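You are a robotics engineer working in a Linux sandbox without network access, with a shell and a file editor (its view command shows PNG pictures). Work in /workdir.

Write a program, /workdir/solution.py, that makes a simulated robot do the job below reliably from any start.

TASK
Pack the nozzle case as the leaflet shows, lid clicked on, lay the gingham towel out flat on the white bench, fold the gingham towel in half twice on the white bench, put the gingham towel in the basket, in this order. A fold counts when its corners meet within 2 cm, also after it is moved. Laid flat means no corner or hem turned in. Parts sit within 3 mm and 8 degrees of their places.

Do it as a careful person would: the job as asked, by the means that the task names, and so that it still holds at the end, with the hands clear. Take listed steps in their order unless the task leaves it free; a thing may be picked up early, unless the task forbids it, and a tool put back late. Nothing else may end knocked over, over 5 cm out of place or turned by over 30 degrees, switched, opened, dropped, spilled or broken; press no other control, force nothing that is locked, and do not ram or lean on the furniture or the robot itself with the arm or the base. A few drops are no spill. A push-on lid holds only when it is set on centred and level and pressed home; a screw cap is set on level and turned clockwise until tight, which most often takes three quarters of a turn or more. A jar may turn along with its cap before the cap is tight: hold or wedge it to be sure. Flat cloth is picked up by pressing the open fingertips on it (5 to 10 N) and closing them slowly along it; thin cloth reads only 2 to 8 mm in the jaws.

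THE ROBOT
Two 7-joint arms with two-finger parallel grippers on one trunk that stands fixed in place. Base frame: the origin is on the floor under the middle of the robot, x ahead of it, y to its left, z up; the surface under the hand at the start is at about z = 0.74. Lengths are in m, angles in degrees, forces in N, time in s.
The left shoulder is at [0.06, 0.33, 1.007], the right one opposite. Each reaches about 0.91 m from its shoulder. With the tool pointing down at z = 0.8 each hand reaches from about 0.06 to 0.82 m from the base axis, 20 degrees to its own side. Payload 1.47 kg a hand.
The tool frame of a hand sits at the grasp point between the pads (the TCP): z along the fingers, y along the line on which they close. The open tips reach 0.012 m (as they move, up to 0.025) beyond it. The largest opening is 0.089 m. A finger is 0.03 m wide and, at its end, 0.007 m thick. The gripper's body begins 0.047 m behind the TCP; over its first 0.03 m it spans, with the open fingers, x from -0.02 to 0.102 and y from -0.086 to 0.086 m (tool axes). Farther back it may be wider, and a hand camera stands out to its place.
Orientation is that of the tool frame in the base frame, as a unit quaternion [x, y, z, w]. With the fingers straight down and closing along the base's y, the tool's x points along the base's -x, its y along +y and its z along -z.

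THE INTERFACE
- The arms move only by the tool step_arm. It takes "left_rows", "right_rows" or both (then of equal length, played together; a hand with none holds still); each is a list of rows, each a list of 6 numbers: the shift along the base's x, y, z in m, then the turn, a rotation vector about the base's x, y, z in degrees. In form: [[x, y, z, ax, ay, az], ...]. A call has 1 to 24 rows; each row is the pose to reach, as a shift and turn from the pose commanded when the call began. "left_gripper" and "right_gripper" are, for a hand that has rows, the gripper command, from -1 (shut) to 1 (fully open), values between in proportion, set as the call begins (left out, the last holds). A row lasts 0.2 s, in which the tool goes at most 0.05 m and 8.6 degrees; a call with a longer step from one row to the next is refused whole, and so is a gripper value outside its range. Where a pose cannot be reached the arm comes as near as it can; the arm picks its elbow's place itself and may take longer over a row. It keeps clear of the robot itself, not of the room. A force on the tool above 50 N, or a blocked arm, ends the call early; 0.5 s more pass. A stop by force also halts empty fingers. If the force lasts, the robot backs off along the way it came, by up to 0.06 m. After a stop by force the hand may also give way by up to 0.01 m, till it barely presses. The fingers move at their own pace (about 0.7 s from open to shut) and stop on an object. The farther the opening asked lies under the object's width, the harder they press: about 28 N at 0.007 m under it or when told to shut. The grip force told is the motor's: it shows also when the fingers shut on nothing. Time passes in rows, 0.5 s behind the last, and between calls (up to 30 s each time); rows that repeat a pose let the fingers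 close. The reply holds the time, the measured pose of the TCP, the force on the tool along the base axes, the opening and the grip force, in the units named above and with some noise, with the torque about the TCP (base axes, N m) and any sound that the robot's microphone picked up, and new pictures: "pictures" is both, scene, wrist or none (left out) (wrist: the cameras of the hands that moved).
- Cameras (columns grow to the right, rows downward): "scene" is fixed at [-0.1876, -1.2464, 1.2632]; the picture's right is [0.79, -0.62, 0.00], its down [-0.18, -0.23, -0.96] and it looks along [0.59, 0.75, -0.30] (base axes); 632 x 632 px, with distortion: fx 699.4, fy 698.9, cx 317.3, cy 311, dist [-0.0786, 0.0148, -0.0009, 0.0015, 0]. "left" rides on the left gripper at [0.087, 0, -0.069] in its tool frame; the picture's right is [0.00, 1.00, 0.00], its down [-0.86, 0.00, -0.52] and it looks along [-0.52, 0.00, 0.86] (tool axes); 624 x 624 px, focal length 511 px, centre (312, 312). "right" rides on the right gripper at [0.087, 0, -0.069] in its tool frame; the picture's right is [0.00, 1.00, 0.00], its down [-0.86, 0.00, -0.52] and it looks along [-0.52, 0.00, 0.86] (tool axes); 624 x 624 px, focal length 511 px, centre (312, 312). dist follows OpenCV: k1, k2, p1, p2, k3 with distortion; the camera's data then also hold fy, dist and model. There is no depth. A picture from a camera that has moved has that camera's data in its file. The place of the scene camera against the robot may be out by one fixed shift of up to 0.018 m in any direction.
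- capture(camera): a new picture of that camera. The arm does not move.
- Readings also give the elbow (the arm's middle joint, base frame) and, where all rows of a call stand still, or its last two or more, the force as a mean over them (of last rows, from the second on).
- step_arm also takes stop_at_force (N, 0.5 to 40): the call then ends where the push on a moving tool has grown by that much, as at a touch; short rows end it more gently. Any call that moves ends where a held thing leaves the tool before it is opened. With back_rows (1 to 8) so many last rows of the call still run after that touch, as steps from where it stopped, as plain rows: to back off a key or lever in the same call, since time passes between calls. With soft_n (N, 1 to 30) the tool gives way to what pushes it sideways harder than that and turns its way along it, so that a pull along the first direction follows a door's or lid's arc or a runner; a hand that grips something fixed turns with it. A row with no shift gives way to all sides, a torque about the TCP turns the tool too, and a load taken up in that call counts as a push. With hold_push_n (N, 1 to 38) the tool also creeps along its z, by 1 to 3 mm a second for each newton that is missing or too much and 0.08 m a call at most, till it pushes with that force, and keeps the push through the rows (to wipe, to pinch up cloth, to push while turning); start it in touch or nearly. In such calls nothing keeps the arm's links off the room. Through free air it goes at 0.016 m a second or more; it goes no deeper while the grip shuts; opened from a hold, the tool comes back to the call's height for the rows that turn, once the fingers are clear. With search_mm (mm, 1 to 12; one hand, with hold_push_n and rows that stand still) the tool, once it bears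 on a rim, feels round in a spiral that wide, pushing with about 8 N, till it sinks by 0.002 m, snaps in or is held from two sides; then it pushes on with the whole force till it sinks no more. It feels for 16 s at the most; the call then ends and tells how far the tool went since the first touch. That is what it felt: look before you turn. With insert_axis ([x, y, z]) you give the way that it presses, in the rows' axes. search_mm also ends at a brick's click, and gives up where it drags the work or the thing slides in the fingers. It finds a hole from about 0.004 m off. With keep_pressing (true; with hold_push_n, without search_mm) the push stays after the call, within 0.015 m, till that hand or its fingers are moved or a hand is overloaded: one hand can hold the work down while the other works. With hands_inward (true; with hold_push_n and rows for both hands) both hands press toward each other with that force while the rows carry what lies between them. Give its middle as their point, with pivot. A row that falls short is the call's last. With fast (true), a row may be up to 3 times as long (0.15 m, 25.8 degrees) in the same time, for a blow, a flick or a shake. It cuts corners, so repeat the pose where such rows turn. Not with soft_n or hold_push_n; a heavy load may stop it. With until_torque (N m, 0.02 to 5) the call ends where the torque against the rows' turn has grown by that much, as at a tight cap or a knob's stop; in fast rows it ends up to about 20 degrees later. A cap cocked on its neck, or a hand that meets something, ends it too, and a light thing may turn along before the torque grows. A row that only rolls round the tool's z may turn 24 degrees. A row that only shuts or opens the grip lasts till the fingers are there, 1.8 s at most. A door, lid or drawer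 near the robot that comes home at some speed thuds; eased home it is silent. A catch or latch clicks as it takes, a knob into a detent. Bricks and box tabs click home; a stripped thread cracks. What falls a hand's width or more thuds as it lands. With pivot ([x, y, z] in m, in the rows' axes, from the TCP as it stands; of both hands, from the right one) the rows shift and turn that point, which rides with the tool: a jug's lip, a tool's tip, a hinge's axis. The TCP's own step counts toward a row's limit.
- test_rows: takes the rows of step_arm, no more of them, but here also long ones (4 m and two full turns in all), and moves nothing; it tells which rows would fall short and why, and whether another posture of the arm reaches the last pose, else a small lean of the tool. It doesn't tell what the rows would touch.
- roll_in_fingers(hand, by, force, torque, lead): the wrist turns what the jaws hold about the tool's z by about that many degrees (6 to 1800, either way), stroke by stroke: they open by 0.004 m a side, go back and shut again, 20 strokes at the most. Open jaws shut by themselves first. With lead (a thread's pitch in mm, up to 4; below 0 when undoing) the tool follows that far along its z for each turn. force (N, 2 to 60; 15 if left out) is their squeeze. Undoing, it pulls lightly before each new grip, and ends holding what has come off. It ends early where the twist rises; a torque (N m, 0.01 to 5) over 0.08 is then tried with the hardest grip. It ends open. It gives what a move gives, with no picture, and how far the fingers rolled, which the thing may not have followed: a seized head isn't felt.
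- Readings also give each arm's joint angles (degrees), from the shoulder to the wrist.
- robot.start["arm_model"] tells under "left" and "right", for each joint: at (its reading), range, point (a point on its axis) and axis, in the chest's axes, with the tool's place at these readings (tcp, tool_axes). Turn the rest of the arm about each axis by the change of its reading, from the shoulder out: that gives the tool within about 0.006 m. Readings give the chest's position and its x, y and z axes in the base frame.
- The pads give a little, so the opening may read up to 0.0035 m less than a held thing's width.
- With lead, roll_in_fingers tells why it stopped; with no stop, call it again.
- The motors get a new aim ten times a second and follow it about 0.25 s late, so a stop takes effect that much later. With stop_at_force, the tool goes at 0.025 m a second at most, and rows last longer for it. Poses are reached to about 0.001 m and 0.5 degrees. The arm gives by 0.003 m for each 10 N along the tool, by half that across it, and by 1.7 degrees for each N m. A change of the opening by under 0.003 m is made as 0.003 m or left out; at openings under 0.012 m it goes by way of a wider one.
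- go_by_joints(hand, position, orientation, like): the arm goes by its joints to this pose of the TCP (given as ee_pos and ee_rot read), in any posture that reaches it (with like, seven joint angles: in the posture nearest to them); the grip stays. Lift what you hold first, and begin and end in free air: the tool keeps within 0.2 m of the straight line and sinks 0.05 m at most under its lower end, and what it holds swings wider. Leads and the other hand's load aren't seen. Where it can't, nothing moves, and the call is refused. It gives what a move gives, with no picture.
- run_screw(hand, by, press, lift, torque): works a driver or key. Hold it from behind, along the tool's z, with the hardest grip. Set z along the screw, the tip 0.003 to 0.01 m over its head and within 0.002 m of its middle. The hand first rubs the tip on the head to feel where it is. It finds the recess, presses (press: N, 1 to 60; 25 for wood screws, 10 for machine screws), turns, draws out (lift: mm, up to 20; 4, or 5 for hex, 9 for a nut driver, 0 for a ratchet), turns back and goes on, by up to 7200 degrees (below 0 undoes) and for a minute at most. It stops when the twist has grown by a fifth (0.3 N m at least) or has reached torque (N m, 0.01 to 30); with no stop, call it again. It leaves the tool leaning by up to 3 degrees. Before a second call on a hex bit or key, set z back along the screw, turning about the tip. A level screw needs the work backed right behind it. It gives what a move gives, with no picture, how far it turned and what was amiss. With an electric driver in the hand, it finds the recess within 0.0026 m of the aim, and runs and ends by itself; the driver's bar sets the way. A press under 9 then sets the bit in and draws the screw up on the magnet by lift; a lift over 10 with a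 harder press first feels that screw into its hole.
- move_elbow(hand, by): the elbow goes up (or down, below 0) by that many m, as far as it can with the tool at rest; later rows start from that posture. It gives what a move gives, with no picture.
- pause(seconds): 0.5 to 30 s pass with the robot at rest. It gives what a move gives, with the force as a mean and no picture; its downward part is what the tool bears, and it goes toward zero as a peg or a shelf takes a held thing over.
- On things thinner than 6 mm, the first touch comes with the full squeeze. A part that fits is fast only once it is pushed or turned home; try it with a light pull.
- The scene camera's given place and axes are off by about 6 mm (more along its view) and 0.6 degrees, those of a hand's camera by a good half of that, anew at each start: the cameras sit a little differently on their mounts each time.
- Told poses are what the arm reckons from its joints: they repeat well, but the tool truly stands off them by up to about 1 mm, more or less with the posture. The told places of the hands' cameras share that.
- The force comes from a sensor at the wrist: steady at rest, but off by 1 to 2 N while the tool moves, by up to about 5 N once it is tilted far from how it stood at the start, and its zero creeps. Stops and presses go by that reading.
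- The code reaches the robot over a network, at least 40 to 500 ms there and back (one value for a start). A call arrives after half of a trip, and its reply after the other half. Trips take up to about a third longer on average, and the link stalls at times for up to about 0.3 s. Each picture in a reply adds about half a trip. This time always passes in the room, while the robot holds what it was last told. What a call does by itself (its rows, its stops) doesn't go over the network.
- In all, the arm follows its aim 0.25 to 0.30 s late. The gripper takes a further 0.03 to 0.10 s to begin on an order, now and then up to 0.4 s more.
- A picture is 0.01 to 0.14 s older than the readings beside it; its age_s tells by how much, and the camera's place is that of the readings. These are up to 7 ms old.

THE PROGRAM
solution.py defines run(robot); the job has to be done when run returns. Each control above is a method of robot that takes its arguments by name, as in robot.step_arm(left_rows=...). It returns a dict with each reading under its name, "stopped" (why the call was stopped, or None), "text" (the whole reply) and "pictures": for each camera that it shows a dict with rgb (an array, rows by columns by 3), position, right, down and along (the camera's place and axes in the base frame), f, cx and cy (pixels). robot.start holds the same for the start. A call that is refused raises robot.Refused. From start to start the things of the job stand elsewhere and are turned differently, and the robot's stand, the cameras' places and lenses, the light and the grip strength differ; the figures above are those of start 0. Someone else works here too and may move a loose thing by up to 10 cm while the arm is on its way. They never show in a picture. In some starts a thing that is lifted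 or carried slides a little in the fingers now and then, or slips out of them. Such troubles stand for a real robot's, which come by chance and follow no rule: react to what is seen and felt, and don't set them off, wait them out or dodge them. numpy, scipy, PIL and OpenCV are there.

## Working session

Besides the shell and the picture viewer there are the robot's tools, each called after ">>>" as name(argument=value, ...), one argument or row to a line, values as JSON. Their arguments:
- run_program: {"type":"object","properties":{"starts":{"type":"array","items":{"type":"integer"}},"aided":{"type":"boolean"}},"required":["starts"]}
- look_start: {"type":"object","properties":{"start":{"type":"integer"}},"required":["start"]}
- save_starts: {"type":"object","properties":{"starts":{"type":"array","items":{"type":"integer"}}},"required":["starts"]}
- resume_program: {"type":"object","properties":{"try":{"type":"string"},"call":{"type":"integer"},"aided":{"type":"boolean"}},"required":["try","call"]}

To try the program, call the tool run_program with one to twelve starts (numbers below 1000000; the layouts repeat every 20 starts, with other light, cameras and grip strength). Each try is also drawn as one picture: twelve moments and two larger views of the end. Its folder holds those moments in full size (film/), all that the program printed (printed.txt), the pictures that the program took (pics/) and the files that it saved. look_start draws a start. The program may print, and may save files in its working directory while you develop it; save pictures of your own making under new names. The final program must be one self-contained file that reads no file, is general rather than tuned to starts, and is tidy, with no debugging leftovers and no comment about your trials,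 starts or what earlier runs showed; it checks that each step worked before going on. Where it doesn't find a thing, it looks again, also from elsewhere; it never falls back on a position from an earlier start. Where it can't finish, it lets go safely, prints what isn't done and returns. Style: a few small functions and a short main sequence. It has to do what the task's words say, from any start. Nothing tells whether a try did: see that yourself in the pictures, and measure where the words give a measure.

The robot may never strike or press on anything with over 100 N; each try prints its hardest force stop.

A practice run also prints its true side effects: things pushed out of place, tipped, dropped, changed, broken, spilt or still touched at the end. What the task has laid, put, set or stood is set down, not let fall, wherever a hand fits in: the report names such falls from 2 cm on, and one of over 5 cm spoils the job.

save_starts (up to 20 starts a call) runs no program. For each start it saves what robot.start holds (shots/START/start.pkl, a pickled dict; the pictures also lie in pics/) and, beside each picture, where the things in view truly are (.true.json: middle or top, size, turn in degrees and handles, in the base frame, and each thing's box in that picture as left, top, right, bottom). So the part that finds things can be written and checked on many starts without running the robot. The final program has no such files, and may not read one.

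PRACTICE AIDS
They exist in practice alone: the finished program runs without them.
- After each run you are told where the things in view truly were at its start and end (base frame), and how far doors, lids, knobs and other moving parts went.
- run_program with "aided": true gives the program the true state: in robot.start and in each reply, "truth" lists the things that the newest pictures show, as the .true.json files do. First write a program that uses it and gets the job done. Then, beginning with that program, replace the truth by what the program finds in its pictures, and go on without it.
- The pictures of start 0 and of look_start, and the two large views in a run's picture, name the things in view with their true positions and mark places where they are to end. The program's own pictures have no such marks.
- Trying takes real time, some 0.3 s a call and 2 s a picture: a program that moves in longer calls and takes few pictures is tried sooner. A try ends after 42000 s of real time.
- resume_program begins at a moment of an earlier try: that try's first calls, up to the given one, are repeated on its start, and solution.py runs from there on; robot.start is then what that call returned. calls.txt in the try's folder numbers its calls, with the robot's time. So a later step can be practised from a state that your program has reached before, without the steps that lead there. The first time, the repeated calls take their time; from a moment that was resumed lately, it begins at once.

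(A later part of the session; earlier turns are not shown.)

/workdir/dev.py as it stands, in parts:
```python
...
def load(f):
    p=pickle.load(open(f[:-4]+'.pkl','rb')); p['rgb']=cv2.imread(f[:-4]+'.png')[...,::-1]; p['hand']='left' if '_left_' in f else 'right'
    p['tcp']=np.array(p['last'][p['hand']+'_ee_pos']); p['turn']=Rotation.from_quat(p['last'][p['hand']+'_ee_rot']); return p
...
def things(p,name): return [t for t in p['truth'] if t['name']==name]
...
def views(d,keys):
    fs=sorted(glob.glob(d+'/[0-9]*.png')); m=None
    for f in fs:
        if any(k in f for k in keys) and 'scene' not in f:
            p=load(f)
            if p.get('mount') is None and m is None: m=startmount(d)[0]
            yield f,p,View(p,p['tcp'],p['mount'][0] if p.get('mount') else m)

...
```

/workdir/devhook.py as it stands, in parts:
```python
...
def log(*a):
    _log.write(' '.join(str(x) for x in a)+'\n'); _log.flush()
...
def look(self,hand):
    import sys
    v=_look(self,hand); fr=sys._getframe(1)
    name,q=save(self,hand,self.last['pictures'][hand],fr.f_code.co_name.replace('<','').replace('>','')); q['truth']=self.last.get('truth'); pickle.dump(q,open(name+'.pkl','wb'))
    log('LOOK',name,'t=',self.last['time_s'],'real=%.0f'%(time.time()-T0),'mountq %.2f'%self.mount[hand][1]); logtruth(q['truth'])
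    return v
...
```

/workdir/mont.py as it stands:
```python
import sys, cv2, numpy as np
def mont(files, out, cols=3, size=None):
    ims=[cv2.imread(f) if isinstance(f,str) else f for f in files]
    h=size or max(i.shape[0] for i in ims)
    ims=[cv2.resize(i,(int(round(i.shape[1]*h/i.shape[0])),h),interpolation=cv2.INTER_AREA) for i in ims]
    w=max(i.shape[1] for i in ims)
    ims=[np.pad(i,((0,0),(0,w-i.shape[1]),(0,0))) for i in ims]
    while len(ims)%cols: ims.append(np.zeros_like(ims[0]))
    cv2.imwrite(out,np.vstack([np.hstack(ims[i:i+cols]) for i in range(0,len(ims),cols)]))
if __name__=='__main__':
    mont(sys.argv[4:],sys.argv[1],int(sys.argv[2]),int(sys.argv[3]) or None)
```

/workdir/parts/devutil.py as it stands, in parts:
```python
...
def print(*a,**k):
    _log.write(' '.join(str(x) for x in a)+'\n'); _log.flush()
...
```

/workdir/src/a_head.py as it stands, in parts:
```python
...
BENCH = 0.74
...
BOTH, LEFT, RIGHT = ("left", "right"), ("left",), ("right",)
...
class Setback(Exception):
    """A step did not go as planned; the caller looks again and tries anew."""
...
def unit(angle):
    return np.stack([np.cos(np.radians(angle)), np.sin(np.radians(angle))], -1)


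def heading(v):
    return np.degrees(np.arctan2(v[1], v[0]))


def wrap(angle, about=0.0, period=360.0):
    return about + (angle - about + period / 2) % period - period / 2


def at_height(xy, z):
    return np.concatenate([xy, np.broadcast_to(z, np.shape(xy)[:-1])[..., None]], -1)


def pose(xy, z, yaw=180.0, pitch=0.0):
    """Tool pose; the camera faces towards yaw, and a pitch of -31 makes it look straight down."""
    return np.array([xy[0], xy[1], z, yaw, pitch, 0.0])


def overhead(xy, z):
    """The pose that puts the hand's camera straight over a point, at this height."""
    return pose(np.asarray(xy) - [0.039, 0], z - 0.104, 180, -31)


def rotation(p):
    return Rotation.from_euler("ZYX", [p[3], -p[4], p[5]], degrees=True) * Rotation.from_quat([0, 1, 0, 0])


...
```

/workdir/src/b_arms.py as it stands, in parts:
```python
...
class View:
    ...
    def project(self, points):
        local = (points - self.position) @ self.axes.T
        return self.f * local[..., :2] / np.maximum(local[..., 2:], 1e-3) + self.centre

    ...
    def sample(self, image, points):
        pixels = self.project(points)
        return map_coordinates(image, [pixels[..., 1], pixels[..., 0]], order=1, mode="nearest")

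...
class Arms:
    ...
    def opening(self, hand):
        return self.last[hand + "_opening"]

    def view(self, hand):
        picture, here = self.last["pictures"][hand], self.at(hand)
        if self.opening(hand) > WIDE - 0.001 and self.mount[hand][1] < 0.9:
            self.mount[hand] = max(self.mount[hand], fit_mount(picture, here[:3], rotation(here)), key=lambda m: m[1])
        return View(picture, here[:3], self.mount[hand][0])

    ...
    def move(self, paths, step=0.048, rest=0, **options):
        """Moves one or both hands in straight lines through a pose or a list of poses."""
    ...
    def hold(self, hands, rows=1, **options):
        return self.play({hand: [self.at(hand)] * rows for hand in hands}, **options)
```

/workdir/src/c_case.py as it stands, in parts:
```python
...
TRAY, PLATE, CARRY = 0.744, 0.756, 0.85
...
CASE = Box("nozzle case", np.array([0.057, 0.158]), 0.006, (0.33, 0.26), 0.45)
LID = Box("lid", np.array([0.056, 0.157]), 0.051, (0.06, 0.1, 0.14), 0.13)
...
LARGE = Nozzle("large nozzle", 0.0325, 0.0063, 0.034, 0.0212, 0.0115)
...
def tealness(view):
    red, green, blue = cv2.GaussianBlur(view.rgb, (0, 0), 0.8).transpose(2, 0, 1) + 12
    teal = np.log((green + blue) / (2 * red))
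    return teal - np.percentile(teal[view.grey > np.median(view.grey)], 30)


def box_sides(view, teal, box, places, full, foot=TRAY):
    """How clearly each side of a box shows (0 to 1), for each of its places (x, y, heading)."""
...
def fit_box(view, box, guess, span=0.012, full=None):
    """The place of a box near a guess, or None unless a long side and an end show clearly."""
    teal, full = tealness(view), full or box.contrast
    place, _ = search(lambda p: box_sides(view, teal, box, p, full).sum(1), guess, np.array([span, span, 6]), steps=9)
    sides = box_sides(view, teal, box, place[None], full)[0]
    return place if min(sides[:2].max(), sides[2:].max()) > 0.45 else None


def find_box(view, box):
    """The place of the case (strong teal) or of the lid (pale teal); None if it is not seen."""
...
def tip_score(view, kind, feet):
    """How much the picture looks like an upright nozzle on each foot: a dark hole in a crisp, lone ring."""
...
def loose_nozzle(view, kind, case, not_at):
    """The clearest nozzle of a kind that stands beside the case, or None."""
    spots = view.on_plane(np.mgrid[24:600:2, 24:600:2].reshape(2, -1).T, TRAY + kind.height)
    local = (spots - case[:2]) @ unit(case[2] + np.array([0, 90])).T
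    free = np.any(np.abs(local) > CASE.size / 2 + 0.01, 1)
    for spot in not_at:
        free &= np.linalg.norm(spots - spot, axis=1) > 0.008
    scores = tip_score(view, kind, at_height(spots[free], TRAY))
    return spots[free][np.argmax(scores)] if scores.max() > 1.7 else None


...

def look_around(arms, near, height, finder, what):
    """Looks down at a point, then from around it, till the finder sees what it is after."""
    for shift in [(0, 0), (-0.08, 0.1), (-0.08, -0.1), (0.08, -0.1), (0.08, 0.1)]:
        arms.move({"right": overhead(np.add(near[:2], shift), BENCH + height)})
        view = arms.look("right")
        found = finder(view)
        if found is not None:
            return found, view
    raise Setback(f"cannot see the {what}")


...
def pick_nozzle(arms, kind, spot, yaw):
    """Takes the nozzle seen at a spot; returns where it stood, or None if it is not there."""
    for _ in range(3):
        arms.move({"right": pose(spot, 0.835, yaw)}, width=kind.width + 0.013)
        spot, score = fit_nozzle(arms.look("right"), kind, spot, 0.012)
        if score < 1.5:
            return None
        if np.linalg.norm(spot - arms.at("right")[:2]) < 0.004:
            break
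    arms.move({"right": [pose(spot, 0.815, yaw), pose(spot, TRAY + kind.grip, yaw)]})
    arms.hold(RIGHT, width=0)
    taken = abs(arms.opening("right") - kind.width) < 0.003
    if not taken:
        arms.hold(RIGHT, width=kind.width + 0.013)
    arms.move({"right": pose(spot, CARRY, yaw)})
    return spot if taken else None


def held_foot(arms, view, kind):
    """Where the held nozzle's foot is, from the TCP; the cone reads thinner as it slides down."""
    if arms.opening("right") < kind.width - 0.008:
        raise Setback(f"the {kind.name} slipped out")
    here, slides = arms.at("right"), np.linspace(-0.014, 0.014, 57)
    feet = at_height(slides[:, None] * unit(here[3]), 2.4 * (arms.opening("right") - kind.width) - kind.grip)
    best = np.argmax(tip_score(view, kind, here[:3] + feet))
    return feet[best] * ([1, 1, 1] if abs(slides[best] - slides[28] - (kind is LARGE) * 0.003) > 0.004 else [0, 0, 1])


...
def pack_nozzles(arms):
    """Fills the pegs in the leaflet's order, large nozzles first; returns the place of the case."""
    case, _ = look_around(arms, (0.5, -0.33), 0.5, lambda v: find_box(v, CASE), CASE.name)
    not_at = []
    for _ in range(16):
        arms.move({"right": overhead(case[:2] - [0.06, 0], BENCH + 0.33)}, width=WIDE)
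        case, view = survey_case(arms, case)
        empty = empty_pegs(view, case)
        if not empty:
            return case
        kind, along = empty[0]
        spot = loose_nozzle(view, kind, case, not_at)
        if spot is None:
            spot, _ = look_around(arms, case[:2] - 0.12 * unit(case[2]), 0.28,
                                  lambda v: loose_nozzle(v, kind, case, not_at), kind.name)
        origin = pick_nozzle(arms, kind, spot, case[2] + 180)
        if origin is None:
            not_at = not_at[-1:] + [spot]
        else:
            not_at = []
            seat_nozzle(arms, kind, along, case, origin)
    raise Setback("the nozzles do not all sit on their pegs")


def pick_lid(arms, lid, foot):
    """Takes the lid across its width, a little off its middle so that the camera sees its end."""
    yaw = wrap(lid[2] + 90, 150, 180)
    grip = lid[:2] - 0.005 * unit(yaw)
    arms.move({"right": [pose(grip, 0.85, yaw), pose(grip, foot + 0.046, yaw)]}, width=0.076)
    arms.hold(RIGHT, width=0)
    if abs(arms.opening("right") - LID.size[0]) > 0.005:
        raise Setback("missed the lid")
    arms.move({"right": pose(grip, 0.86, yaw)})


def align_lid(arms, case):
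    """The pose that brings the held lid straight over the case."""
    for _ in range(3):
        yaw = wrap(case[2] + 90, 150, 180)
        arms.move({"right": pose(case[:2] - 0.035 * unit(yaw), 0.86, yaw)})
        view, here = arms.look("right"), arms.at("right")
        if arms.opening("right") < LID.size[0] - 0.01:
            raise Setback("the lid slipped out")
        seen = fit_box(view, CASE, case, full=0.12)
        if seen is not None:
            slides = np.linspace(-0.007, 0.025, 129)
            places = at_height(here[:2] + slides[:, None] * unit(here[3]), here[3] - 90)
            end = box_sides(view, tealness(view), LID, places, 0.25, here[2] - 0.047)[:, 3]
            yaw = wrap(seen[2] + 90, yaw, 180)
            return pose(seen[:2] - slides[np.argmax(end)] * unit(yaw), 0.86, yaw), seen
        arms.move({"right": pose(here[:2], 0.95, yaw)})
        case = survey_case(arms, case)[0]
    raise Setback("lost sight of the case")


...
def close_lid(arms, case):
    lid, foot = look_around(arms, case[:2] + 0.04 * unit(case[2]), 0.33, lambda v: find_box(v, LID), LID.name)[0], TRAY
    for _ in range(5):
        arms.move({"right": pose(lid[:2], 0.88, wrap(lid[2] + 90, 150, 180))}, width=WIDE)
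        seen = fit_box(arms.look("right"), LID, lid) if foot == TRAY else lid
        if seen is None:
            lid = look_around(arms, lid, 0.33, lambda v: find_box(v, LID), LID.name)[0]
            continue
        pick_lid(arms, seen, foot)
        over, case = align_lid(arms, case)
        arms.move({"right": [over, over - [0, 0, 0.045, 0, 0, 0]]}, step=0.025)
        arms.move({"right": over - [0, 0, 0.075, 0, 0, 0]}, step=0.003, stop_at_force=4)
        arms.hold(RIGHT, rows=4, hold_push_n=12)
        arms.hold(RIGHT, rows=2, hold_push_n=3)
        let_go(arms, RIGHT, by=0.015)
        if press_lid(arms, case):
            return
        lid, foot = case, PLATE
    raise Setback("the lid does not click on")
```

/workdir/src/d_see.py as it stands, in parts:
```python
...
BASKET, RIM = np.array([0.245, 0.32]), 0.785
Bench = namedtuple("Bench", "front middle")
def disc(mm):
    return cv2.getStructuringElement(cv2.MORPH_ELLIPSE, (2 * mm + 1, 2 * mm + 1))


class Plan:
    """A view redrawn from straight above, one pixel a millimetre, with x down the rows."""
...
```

View /workdir/v/a.png

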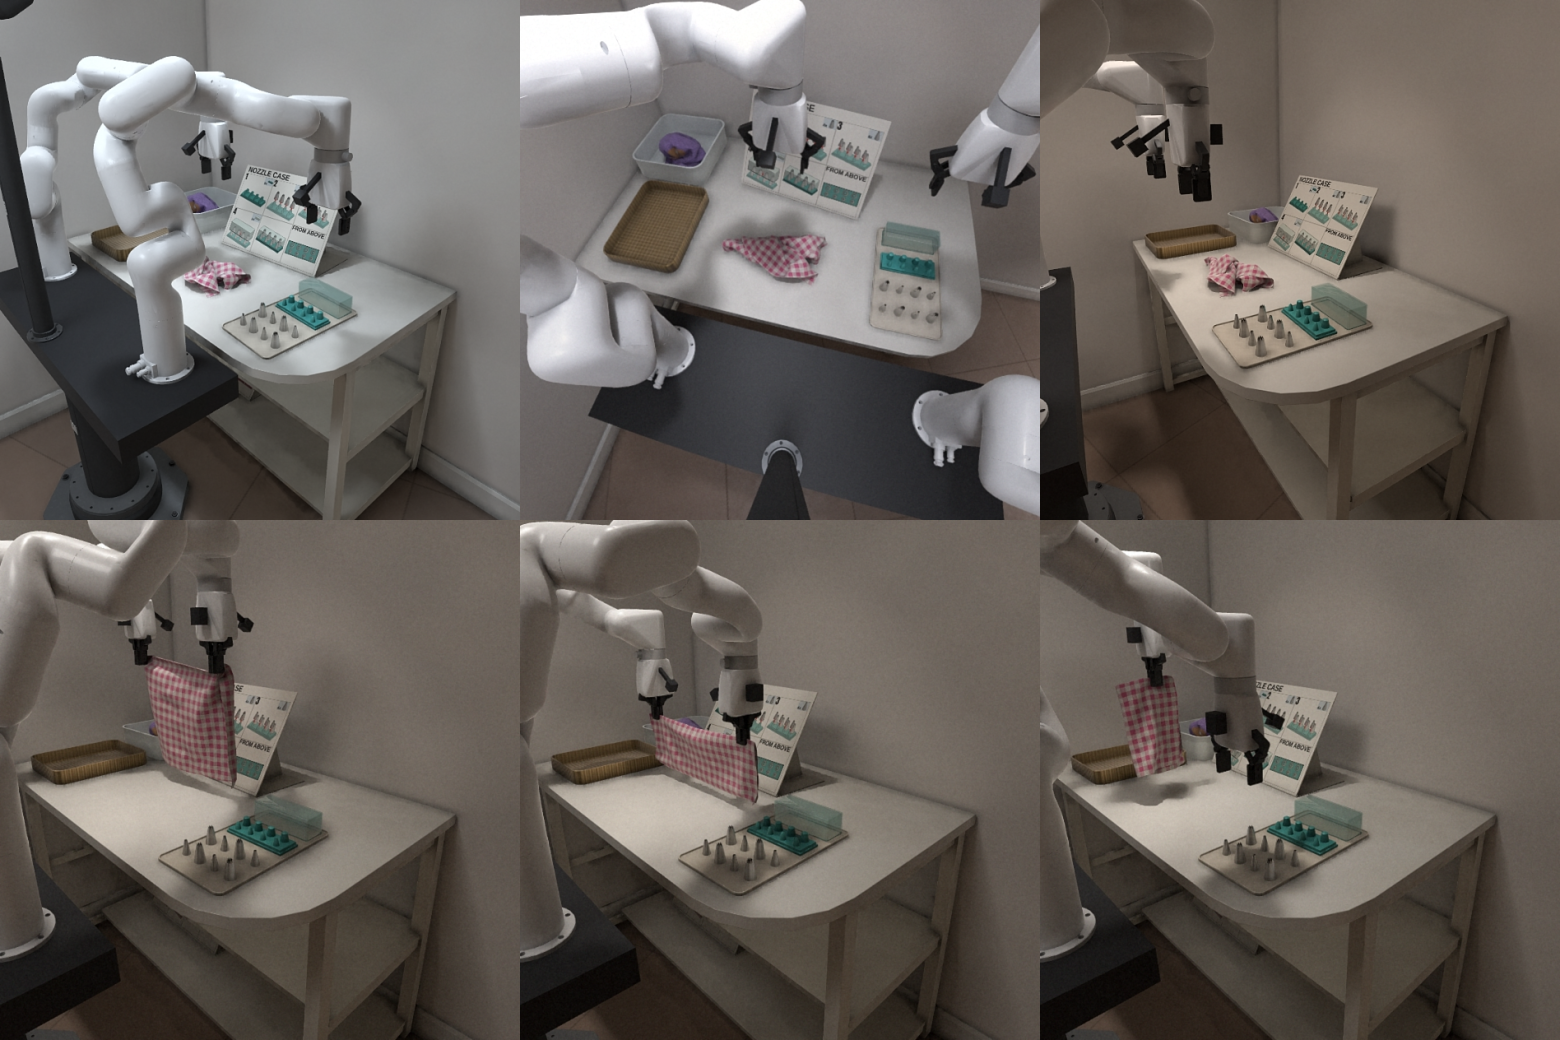

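```bash
cd /workdir
cat >> src/d_see.py <<'E'


def corners(outline, angle=0.0):
    """The outermost points of an outline: near left, near right, far right and far left."""
    return outline[np.argmax(outline @ unit(angle + np.array([135, 225, 315, 45])).T, 0)]


def free_bench(view):
    """The bench's front edge, and the middle of the free space that the towel lies in."""
    plan = Plan(view, view.position[:2] + [0.06, 0], (290, 330))
    towel, grey = plan.towel(), plan.light.mean(2)
    if not towel.any():
        return None
    middle = int(np.nonzero(towel)[1].mean())
    profile = np.median(np.exp(grey[:, max(middle - 120, 0):middle + 120]), 1)
    front = np.argmax(profile[6:] - profile[:-6]) + 3
    grey = cv2.GaussianBlur(grey, (0, 0), 1)
    edges = (np.abs(2 * grey - np.roll(grey, 4, 1) - np.roll(grey, -4, 1)) > 0.12) > cv2.dilate(towel, disc(25))
    taken = np.r_[0, np.flatnonzero(edges[front + 30:front + 340].sum(0) > 8), len(grey.T)]
    return Bench(*plan.origin + [front / 1000, (taken[taken <= middle].max() + taken[taken > middle].min()) / 2000])
E
cat > t_see4.py <<'E'
exec(open('dev.py').read())
L=pickle.load(open('layouts.pkl','rb')); ims=[]
for d in sorted(glob.glob('runs/007_start*')):
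    l=L[int(d[-3:])%20]; out=[]
    for f,p,v in views(d,('left_start','left_flat2','left_fold')):
        b=free_bench(v); out.append('%4.0f %4.0f'%((b.front-l['front'])*1000,(b.middle-(l['tray']+l['basket'])/2)*1000))
        if 'start.' in f:
            plan=Plan(v,v.position[:2]+[0.06,0],(290,330)); grey=cv2.GaussianBlur(plan.light.mean(2),(0,0),1)
            ims.append(cv2.applyColorMap(np.uint8(np.clip(np.abs(2 * grey - np.roll(grey, 4, 1) - np.roll(grey, -4, 1))/0.24,0,1)*255),cv2.COLORMAP_JET)[::-1,::-1].copy())
    print(d[-3:],'gap %.0f'%((l['basket']-l['tray'])*1000),' | '.join(out))
mont(ims,'v/a.png',4,300)
ims=[]
for d in sorted(glob.glob('runs/007_start*')):
    for f,p,v in views(d,('left_end',)):
        plan=Plan(v,v.position[:2]+[0.06,0],(240,200),RIM); ims.append(cv2.applyColorMap(np.uint8(np.clip(plan.brown*400+50,0,255)),cv2.COLORMAP_JET)[::-1,::-1].copy())
mont(ims,'v/b.png',6,280)
E
python t_see4.py
```

```text
200 gap 555  -10   -2 |  -10   -3 |  -10   -1 |  -10   -4
201 gap 580  -10    2 |  -10    1 |  -10    2 |  -10    2
202 gap 504   -6   -0 |   -7   -1 |   -6    1 |   -7   -0
203 gap 570   -9    2 |  -10    2 |  -10    2 |  -10    2
204 gap 557  -10   -5 |  -10   -5 |  -10   -3 |   -9   -4
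205 gap 549   -6   19 |   -7   20 |   -7   19 |   -7   20
206 gap 545  -12   -1 |  -12   -0 |  -13   -2 |  -12   -1
207 gap 500   -8    7 |   -8    7 |   -8    6 |   -8    6
208 gap 541   -9    5 |   -9    7 |   -9    6 |   -9    4
209 gap 540   -7   -1 |   -7   -1 |   -7   -1 |   -7   -1
210 gap 493   -4    1 |   -5    7 |   -5    4 |   -5    1
211 gap 499   -8    5 |   -8    6 |   -8    5 |   -9    5
```

View /workdir/v/a.png

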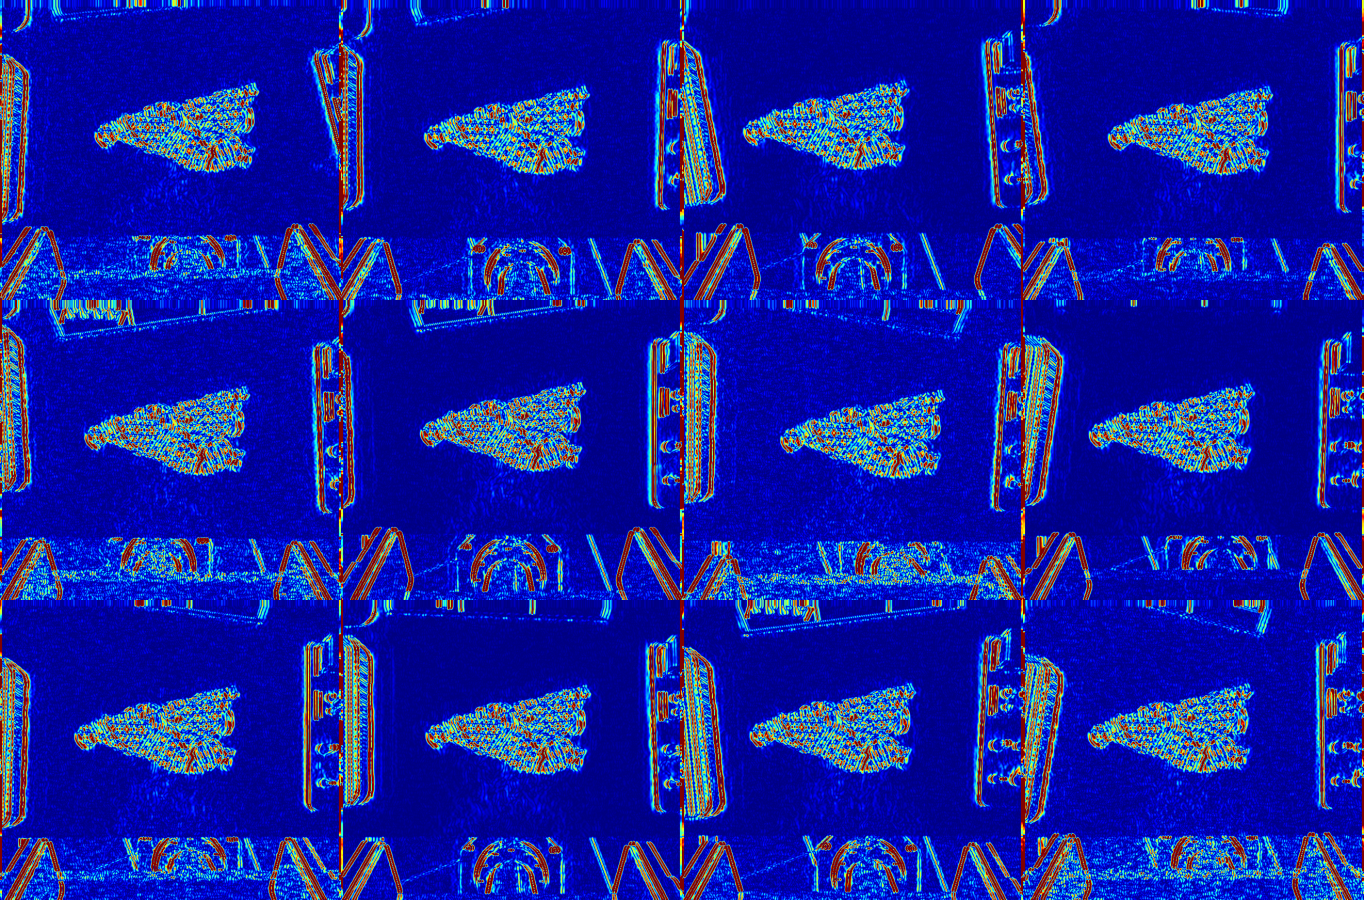

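View /workdir/v/b.png

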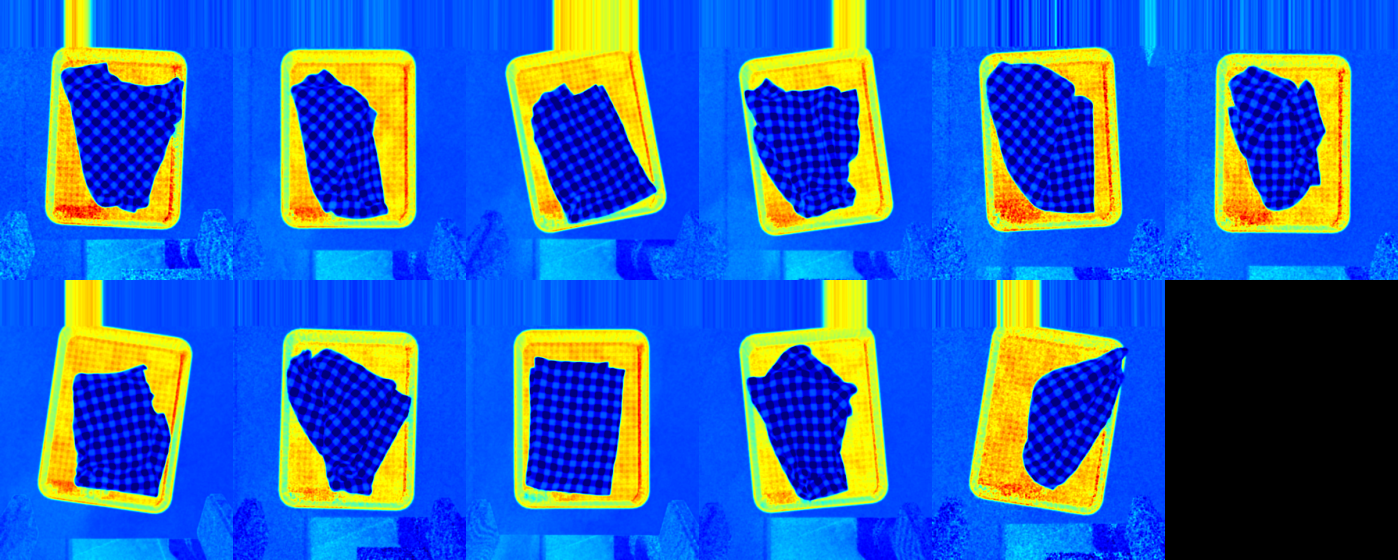

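```bash
cd /workdir && cat > src/d_see.py <<'E'
# ---------------------------------------------------------------- seeing the bench, the towel and the basket

TOWEL = np.array([0.473, 0.312])
BASKET, RIM = np.array([0.233, 0.308]), 0.785
Bench = namedtuple("Bench", "front middle")


def disc(mm):
    return cv2.getStructuringElement(cv2.MORPH_ELLIPSE, (2 * mm + 1, 2 * mm + 1))


class Plan:
    """A view redrawn from straight above, one pixel a millimetre, with x down the rows."""

    def __init__(self, view, centre=None, half=(300, 330), z=BENCH + 0.002):
        self.origin = (view.position[:2] + [0.04, 0] if centre is None else centre) - np.array(half) / 1000
        points = at_height(self.origin + np.mgrid[:2 * half[0] + 1, :2 * half[1] + 1].transpose(1, 2, 0) / 1000, z)
        white = np.median(view.rgb[view.grey > np.percentile(view.grey, 85)], 0)
        rgb = cv2.remap(view.rgb / white, np.float32(view.project(points)), None, cv2.INTER_LINEAR, borderValue=(0.7,) * 3)
        red, green, blue = np.log(cv2.GaussianBlur(rgb, (0, 0), 1) + 0.06).transpose(2, 0, 1)
        self.grey, self.brown = (red + green + blue) / 3, green - blue
        self.pink = np.minimum(red - green, (red + 2 * blue) / 3 - green + 0.03)

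    def towel(self):
        red = cv2.dilate(cv2.erode(np.uint8(self.pink > 0.26), disc(1)), disc(22))
        return cv2.morphologyEx(red * (self.pink > 0.075), cv2.MORPH_CLOSE, disc(14))

    def outline(self, mask):
        """The outline of the largest patch of a mask, in the base frame; None if there is none to speak of."""
        outlines = cv2.findContours(np.uint8(mask), cv2.RETR_EXTERNAL, cv2.CHAIN_APPROX_NONE)[0]
        outlines = [outline for outline in outlines if cv2.contourArea(outline) > 4000]
        return self.origin + max(outlines, key=cv2.contourArea)[:, 0, ::-1] / 1000 if outlines else None


def free_bench(view):
    """The bench's front edge and the middle of the free space around the towel; None without the towel."""
    plan = Plan(view)
    towel = plan.towel()
    if plan.outline(towel) is None:
        return None
    middle = int(np.nonzero(towel)[1].mean())
    profile = np.median(np.exp(plan.grey[:, max(middle - 120, 0):middle + 120]), 1)
    front = np.argmax(profile[6:350] - profile[:344]) + 3
    grey = cv2.GaussianBlur(plan.grey, (0, 0), 1)
    edges = (np.abs(2 * grey - np.roll(grey, 4, 1) - np.roll(grey, -4, 1)) > 0.12) > cv2.dilate(towel, disc(25))
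    taken = np.r_[0, np.flatnonzero(edges[front + 40:front + 340].sum(0) > 8), len(grey.T)]
    return Bench(*plan.origin + [front / 1000, (taken[taken <= middle].max() + taken[taken > middle].min()) / 2000])


def find_basket(view):
    """The middle of the basket and the heading of its length; None unless all of it is seen."""
    plan = Plan(view, z=RIM)
    outline = plan.outline(cv2.morphologyEx(np.uint8(plan.brown > 0.2), cv2.MORPH_OPEN, disc(2)))
    if outline is not None:
        centre, size, angle = cv2.minAreaRect(np.float32(outline))
        if np.all(np.abs(np.sort(size) - BASKET) < 0.015):
            return np.r_[centre, wrap(angle + 90 * (size[0] < size[1]), period=180)]


Shape = namedtuple("Shape", "corners sides angles area")


def towel_shape(view, z=BENCH + 0.002):
    """The towel's corners (near left, near right, far right, far left), the sides after them and their angles."""
    plan = Plan(view, z=z)
    outline = plan.outline(plan.towel())
    if outline is not None:
        turn = wrap(cv2.minAreaRect(np.float32(outline))[2], period=90)
        index = np.argmax(outline @ unit(turn + np.array([135, 225, 315, 45])).T, 0)
        corners = outline[index]
        before, after = (heading((outline[(index + step) % len(outline)] - corners).T) for step in (-25, 25))
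        return Shape(corners, np.linalg.norm(np.roll(corners, -1, 0) - corners, axis=1),
                     np.abs(wrap(after - before)), cv2.contourArea(np.float32(outline)))


def shift_seen(far, close, spot):
    """How far the cloth at a spot of a far view lies off it in a close view, and how well the two agree."""
    fit = cv2.matchTemplate(Plan(close, spot, (42, 42)).pink, Plan(far, spot, (30, 30)).pink, cv2.TM_CCOEFF_NORMED)
    return (np.array(np.unravel_index(fit.argmax(), fit.shape)) - 12) / 1000, fit.max()


E
cat > t_see5.py <<'E'
exec(open('dev.py').read())
np.set_printoptions(precision=0,suppress=True,linewidth=200)
L=pickle.load(open('layouts.pkl','rb')); ims=[]
for d in sorted(glob.glob('runs/007_start*'))+['runs/011_start201']:
    l=L[int(d[-3:])%20]; out=[]
    for f,p,v in views(d,('left_start','left_flat2','left_flat3','left_end')):
        C=np.array(things(p,'gingham towel')[0]['own_corners'])
        if 'end' in f:
            pl=Plan(v,z=RIM); o=pl.outline(cv2.morphologyEx(np.uint8(pl.brown > 0.2), cv2.MORPH_OPEN, disc(2))); b=find_basket(v); out.append(f"basket {np.sort(cv2.minAreaRect(np.float32(o))[1])*1000} {None if b is None else (b-np.r_[l['B']['top'][:2] if 'top' in l['B'] else l['B']['centre'][:2],l['B']['yaw']+90])*[1000,1000,1]}"); continue
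        s=towel_shape(v)
        if 'start.' in f: out.append(f"{(C[3,:2]-s.corners[0])*1000}{(C[2,:2]-s.corners[1])*1000} a{s.area/TOWEL.prod():.2f}")
        else: out.append(f"{s.sides*1000}{s.angles} a{s.area/TOWEL.prod():.3f} true {things(p,'gingham towel')[0]['lies_open']}")
    print(d[-3:],*out)
E
python t_see5.py
```

```text
200 [-1. -4.][-4. -4.] a0.21 [352. 298. 399. 313.][124.  99.  74.  88.] a0.829 true 0.82 basket [232. 306.] [-1.  0.  0.]
201 [-3. -7.][-3. -5.] a0.21 [442. 306. 440. 309.][100. 101. 134.  88.] a0.970 true 0.96 basket [230. 305.] [-1.  1.  0.]
202 [-7. -8.][-7. -4.] a0.21 [439. 315. 403. 316.][112.  97. 122.  90.] a0.953 true 0.94 basket [231. 307.] [ 2. -0. -0.]
203 [-3. -5.][-3. -3.] a0.21 [373. 296. 445. 269.][104. 112. 141.  88.] a0.855 true 0.85 basket [231. 305.] [-1. -1. -0.]
204 [-3. -3.][-2. -1.] a0.21 [407. 267. 462. 295.][103.  92. 167.  94.] a0.936 true 0.93 basket [232. 307.] [-0. -2.  0.]
205 [-6. -8.][-6. -5.] a0.21 [455. 305. 459. 294.][117.  99. 131.  90.] a0.982 true 0.97
206 [-2. -7.][-1. -5.] a0.21 [448. 289. 460. 292.][ 68.  75. 162. 110.] a0.950 true 0.95 basket [232. 306.] [-2.  0. -0.]
207 [ -4. -11.][-5. -8.] a0.21 [390. 303. 387. 308.][108. 117. 138.  92.] a0.879 true 0.87 basket [231. 306.] [-1.  3. -0.]
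208 [-2. -9.][-4. -7.] a0.21 [441. 299. 469. 311.][116. 101.  99.  90.] a0.980 true 0.98 basket [171. 232.] None
209 [-4. -5.][-4. -5.] a0.21 [458. 304. 471. 304.][88. 97. 99. 90.] a0.978 true 0.97 basket [231. 306.] [ 2. -0.  0.]
210 [-8. -7.][-9. -4.] a0.21 [437. 303. 472. 309.][97. 95. 97. 92.] a0.968 true 0.96 basket [222. 307.] [ 4. -4.  0.]
211 [-3. -8.][-5. -5.] a0.21 [414. 275. 419. 313.][113. 132.  93.  90.] a0.917 true 0.91 basket [232. 307.] [1. 2. 0.]
201 [446. 289. 449. 307.][103.  92. 159.  90.] a0.957 true 0.97 [458. 286. 446. 312.][101.  90. 160.  90.] a0.964 true 0.98
```

```bash
cd /workdir && sed -i 's/BASKET, RIM = np.array(\[0.233, 0.308\])/BASKET, RIM = np.array([0.231, 0.306])/' src/d_see.py && python - <<'E'
import re
s=open('src/a_head.py').read()
s=s.replace('''    """The pose that puts the hand's camera straight over a point, at this height."""
    return pose(np.asarray(xy) - [0.039, 0], z - 0.104, 180, -31)
''','''    """The pose in which the hand's camera looks at a point of the bench from this height, straight down if it can."""
    slant = np.clip((0.45 - xy[0]) * 200, 0, 31) * (z < 1.2)
    ahead = (z - BENCH) * np.tan(np.radians(slant))
    p = pose(np.add(xy, [ahead, 0]), z, 180, slant - 31)
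    return p - np.r_[rotation(p).apply([0.087, 0, -0.069]), 0, 0, 0]
''')
open('src/a_head.py','w').write(s)
s=open('src/c_case.py').read()
s=s.replace("if scores.max() > 1.7 else None","if scores.max() > 1.3 else None")
s=s.replace('''        arms.move({"right": overhead(np.add(near[:2], shift), BENCH + height)})
        view = arms.look("right")
''','''        try:
            arms.move({hand: overhead(np.add(near[:2], shift), BENCH + height)})
        except Setback:
            continue
        view = arms.look(hand)
''').replace("def look_around(arms, near, height, finder, what):",'def look_around(arms, near, height, finder, what, hand="right"):')
s=s.replace('''    arms.move({"right": [pose(spot, 0.815, yaw), pose(spot, TRAY + kind.grip, yaw)]})
    arms.hold(RIGHT, width=0)
    taken = abs(arms.opening("right") - kind.width) < 0.003
    if not taken:
''','''    arms.move({"right": pose(spot, 0.808, yaw)})
    if not arms.move({"right": pose(spot, TRAY + kind.grip, yaw)}, step=0.005, stop_at_force=5):
        arms.hold(RIGHT, width=0)
    taken = abs(arms.opening("right") - kind.width) < 0.003
    if not taken:
''')
s=s.replace('''    best = np.argmax(tip_score(view, kind, here[:3] + feet))
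    return feet[best] * ([1, 1, 1] if abs(slides[best] - slides[28] - (kind is LARGE) * 0.003) > 0.004 else [0, 0, 1])
''','''    tips, around = here[:3] + feet[:, None] + [0, 0, kind.height], at_height(unit(np.arange(0, 360, 11.25)), 0.0)
    inner, ring, outer = (view.sample(np.log(view.grey + 10), tips + around * (kind.tip + r)) for r in (-6e-4, 0, 6e-4))
    best = np.argmax(np.minimum(np.abs(inner - ring) + np.abs(outer - ring), 0.5).mean(1))
    return feet[best] * ([1, 1, 1] if abs(slides[best]) > 0.0035 else [0, 0, 1])
''')
s=s.replace("not_at = not_at[-1:] + [spot]","not_at = not_at[-3:] + [spot]")
s=s.replace('''    arms.move({"right": [pose(grip, 0.85, yaw), pose(grip, foot + 0.046, yaw)]}, width=0.076)
    arms.hold(RIGHT, width=0)
    if abs(arms.opening("right") - LID.size[0]) > 0.005:
        raise Setback("missed the lid")
    arms.move({"right": pose(grip, 0.86, yaw)})
''','''    arms.move({"right": [pose(grip, 0.85, yaw), pose(grip, foot + 0.08, yaw)]}, width=0.076)
    if not arms.move({"right": pose(grip, foot + 0.046, yaw)}, step=0.005, stop_at_force=5):
        arms.hold(RIGHT, width=0)
    taken = abs(arms.opening("right") - LID.size[0]) < 0.005
    if not taken:
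        arms.hold(RIGHT, width=0.076)
    arms.move({"right": pose(grip, 0.86, yaw)})
    return taken
''')
s=s.replace('''        if seen is None:
            lid = look_around(arms, lid, 0.33, lambda v: find_box(v, LID), LID.name)[0]
            continue
        pick_lid(arms, seen, foot)
''','''        if seen is None or not pick_lid(arms, seen, foot):
            lid = look_around(arms, lid, 0.33, lambda v: find_box(v, LID), LID.name)[0]
            continue
''')
s=s.replace("pose(seen[:2] - slides[np.argmax(end)] * unit(yaw), 0.86, yaw)","pose(seen[:2] - (slides[np.argmax(end)] - 0.0015) * unit(yaw), 0.86, yaw)")
open('src/c_case.py','w').write(s)
E
grep -n "align_lid" -A3 runs/012_start300/log.txt | head; grep "TRUE nozzle case" runs/012_start300/log.txt | tail -4; python - <<'E'
exec(open('/workdir/dev.py').read())
for x in (0.25,0.35,0.5): print(overhead((x,-0.33),1.07))
print(overhead((0.356,0.05),1.30))
E
```

```text
230:LOOK 029_right_align_lid t= 194.9 real=718 mountq 0.91
231-     TRUE nozzle case lid [0.515, -0.366, 0.834] -76.0 tilt 1 [0.806, 0.861]
232-  > fit_box ( nozzle case [ 0.507  -0.3359 14.5116]) = [ 0.506  -0.333  14.7527]
233:  > align_lid ( [ 0.507  -0.3359 14.5116]) = ([  0.507   -0.3371   0.86   104.7527   0.       0.    ] [ 0.506  -0.333  14.7527])
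234-    196.7 r[0.5063, -0.3377, 0.8144]y105 F[0.0, -0.3, -0.7] o55.6   
235-    198.5 r[0.5069, -0.3365, 0.805]y105 F[0.1, -0.3, -0.6] o56.0  {'stop_at_force': 4} STOP stopped in row 5 (right hand): the force on the tool changed by as much as was asked; the commanded pose now l
236-    200.1 r[0.5083, -0.3375, 0.8025]y105 F[-2.8, -0.7, 12.6] o56.0  {'hold_push_n': 12} 
     TRUE nozzle case lid [0.587, -0.312, 0.769] -76.0 tilt 0 [0.744, 0.795]
     TRUE nozzle case lid [0.515, -0.366, 0.834] -76.0 tilt 1 [0.806, 0.861]
     TRUE nozzle case [0.508, -0.332, 0.76] -75.0 tilt 0 [0.744, 0.777]
     TRUE nozzle case lid [0.508, -0.332, 0.776] -75.0 tilt 0 [0.75, 0.801]
[  0.36  -0.33   1.   180.     0.     0.  ]
[  0.4   -0.33   0.99 180.   -11.     0.  ]
[  0.46  -0.33   0.97 180.   -31.     0.  ]
[  0.32   0.05   1.2  180.   -31.     0.  ]
```

```bash
cd /workdir && cat > t_lid.py <<'E'
exec(open('dev.py').read())
import re
for d in sorted(glob.glob('runs/012_start*')):
    for f,p,v in views(d,('align_lid',)):
        t=things(p,'nozzle case lid')[0]; c=things(p,'nozzle case')[0]; yaw=heading(-p['turn'].apply([1,0,0])); true=(np.array(t['centre'][:2])-p['tcp'][:2])@unit(yaw)
        slides=np.linspace(-0.007,0.025,129); places=at_height(p['tcp'][:2]+slides[:,None]*unit(yaw),yaw-90)
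        m=slides[np.argmax(box_sides(v,tealness(v),LID,places,0.25,p['tcp'][2]-0.047)[:,3])]
        s=fit_box(v,CASE,np.r_[c['centre'][:2],c['yaw']+90],full=0.12)
        print(d[-3:],'yaw %.0f true %.1f meas %.1f'%(yaw,true*1000,m*1000),'case err along %.1f'%((s[:2]-c['centre'][:2])@unit(yaw)*1000))
E
python t_lid.py
```

```text
300 yaw 104 true 5.0 meas 4.2 case err along 1.2
301 yaw 89 true 6.7 meas 5.5 case err along 0.8
302 yaw 95 true 7.5 meas 5.8 case err along 0.5
304 yaw 92 true 6.8 meas 5.2 case err along 0.5
305 yaw 90 true 4.8 meas 3.8 case err along 1.3
307 yaw 88 true 6.4 meas 5.5 case err along 0.8
308 yaw 89 true 7.4 meas 6.0 case err along -0.9
309 yaw 92 true 5.6 meas 5.0 case err along -0.1
310 yaw 86 true 9.6 meas 7.8 case err along -0.5
311 yaw 90 true 7.0 meas 5.5 case err along 1.3
```

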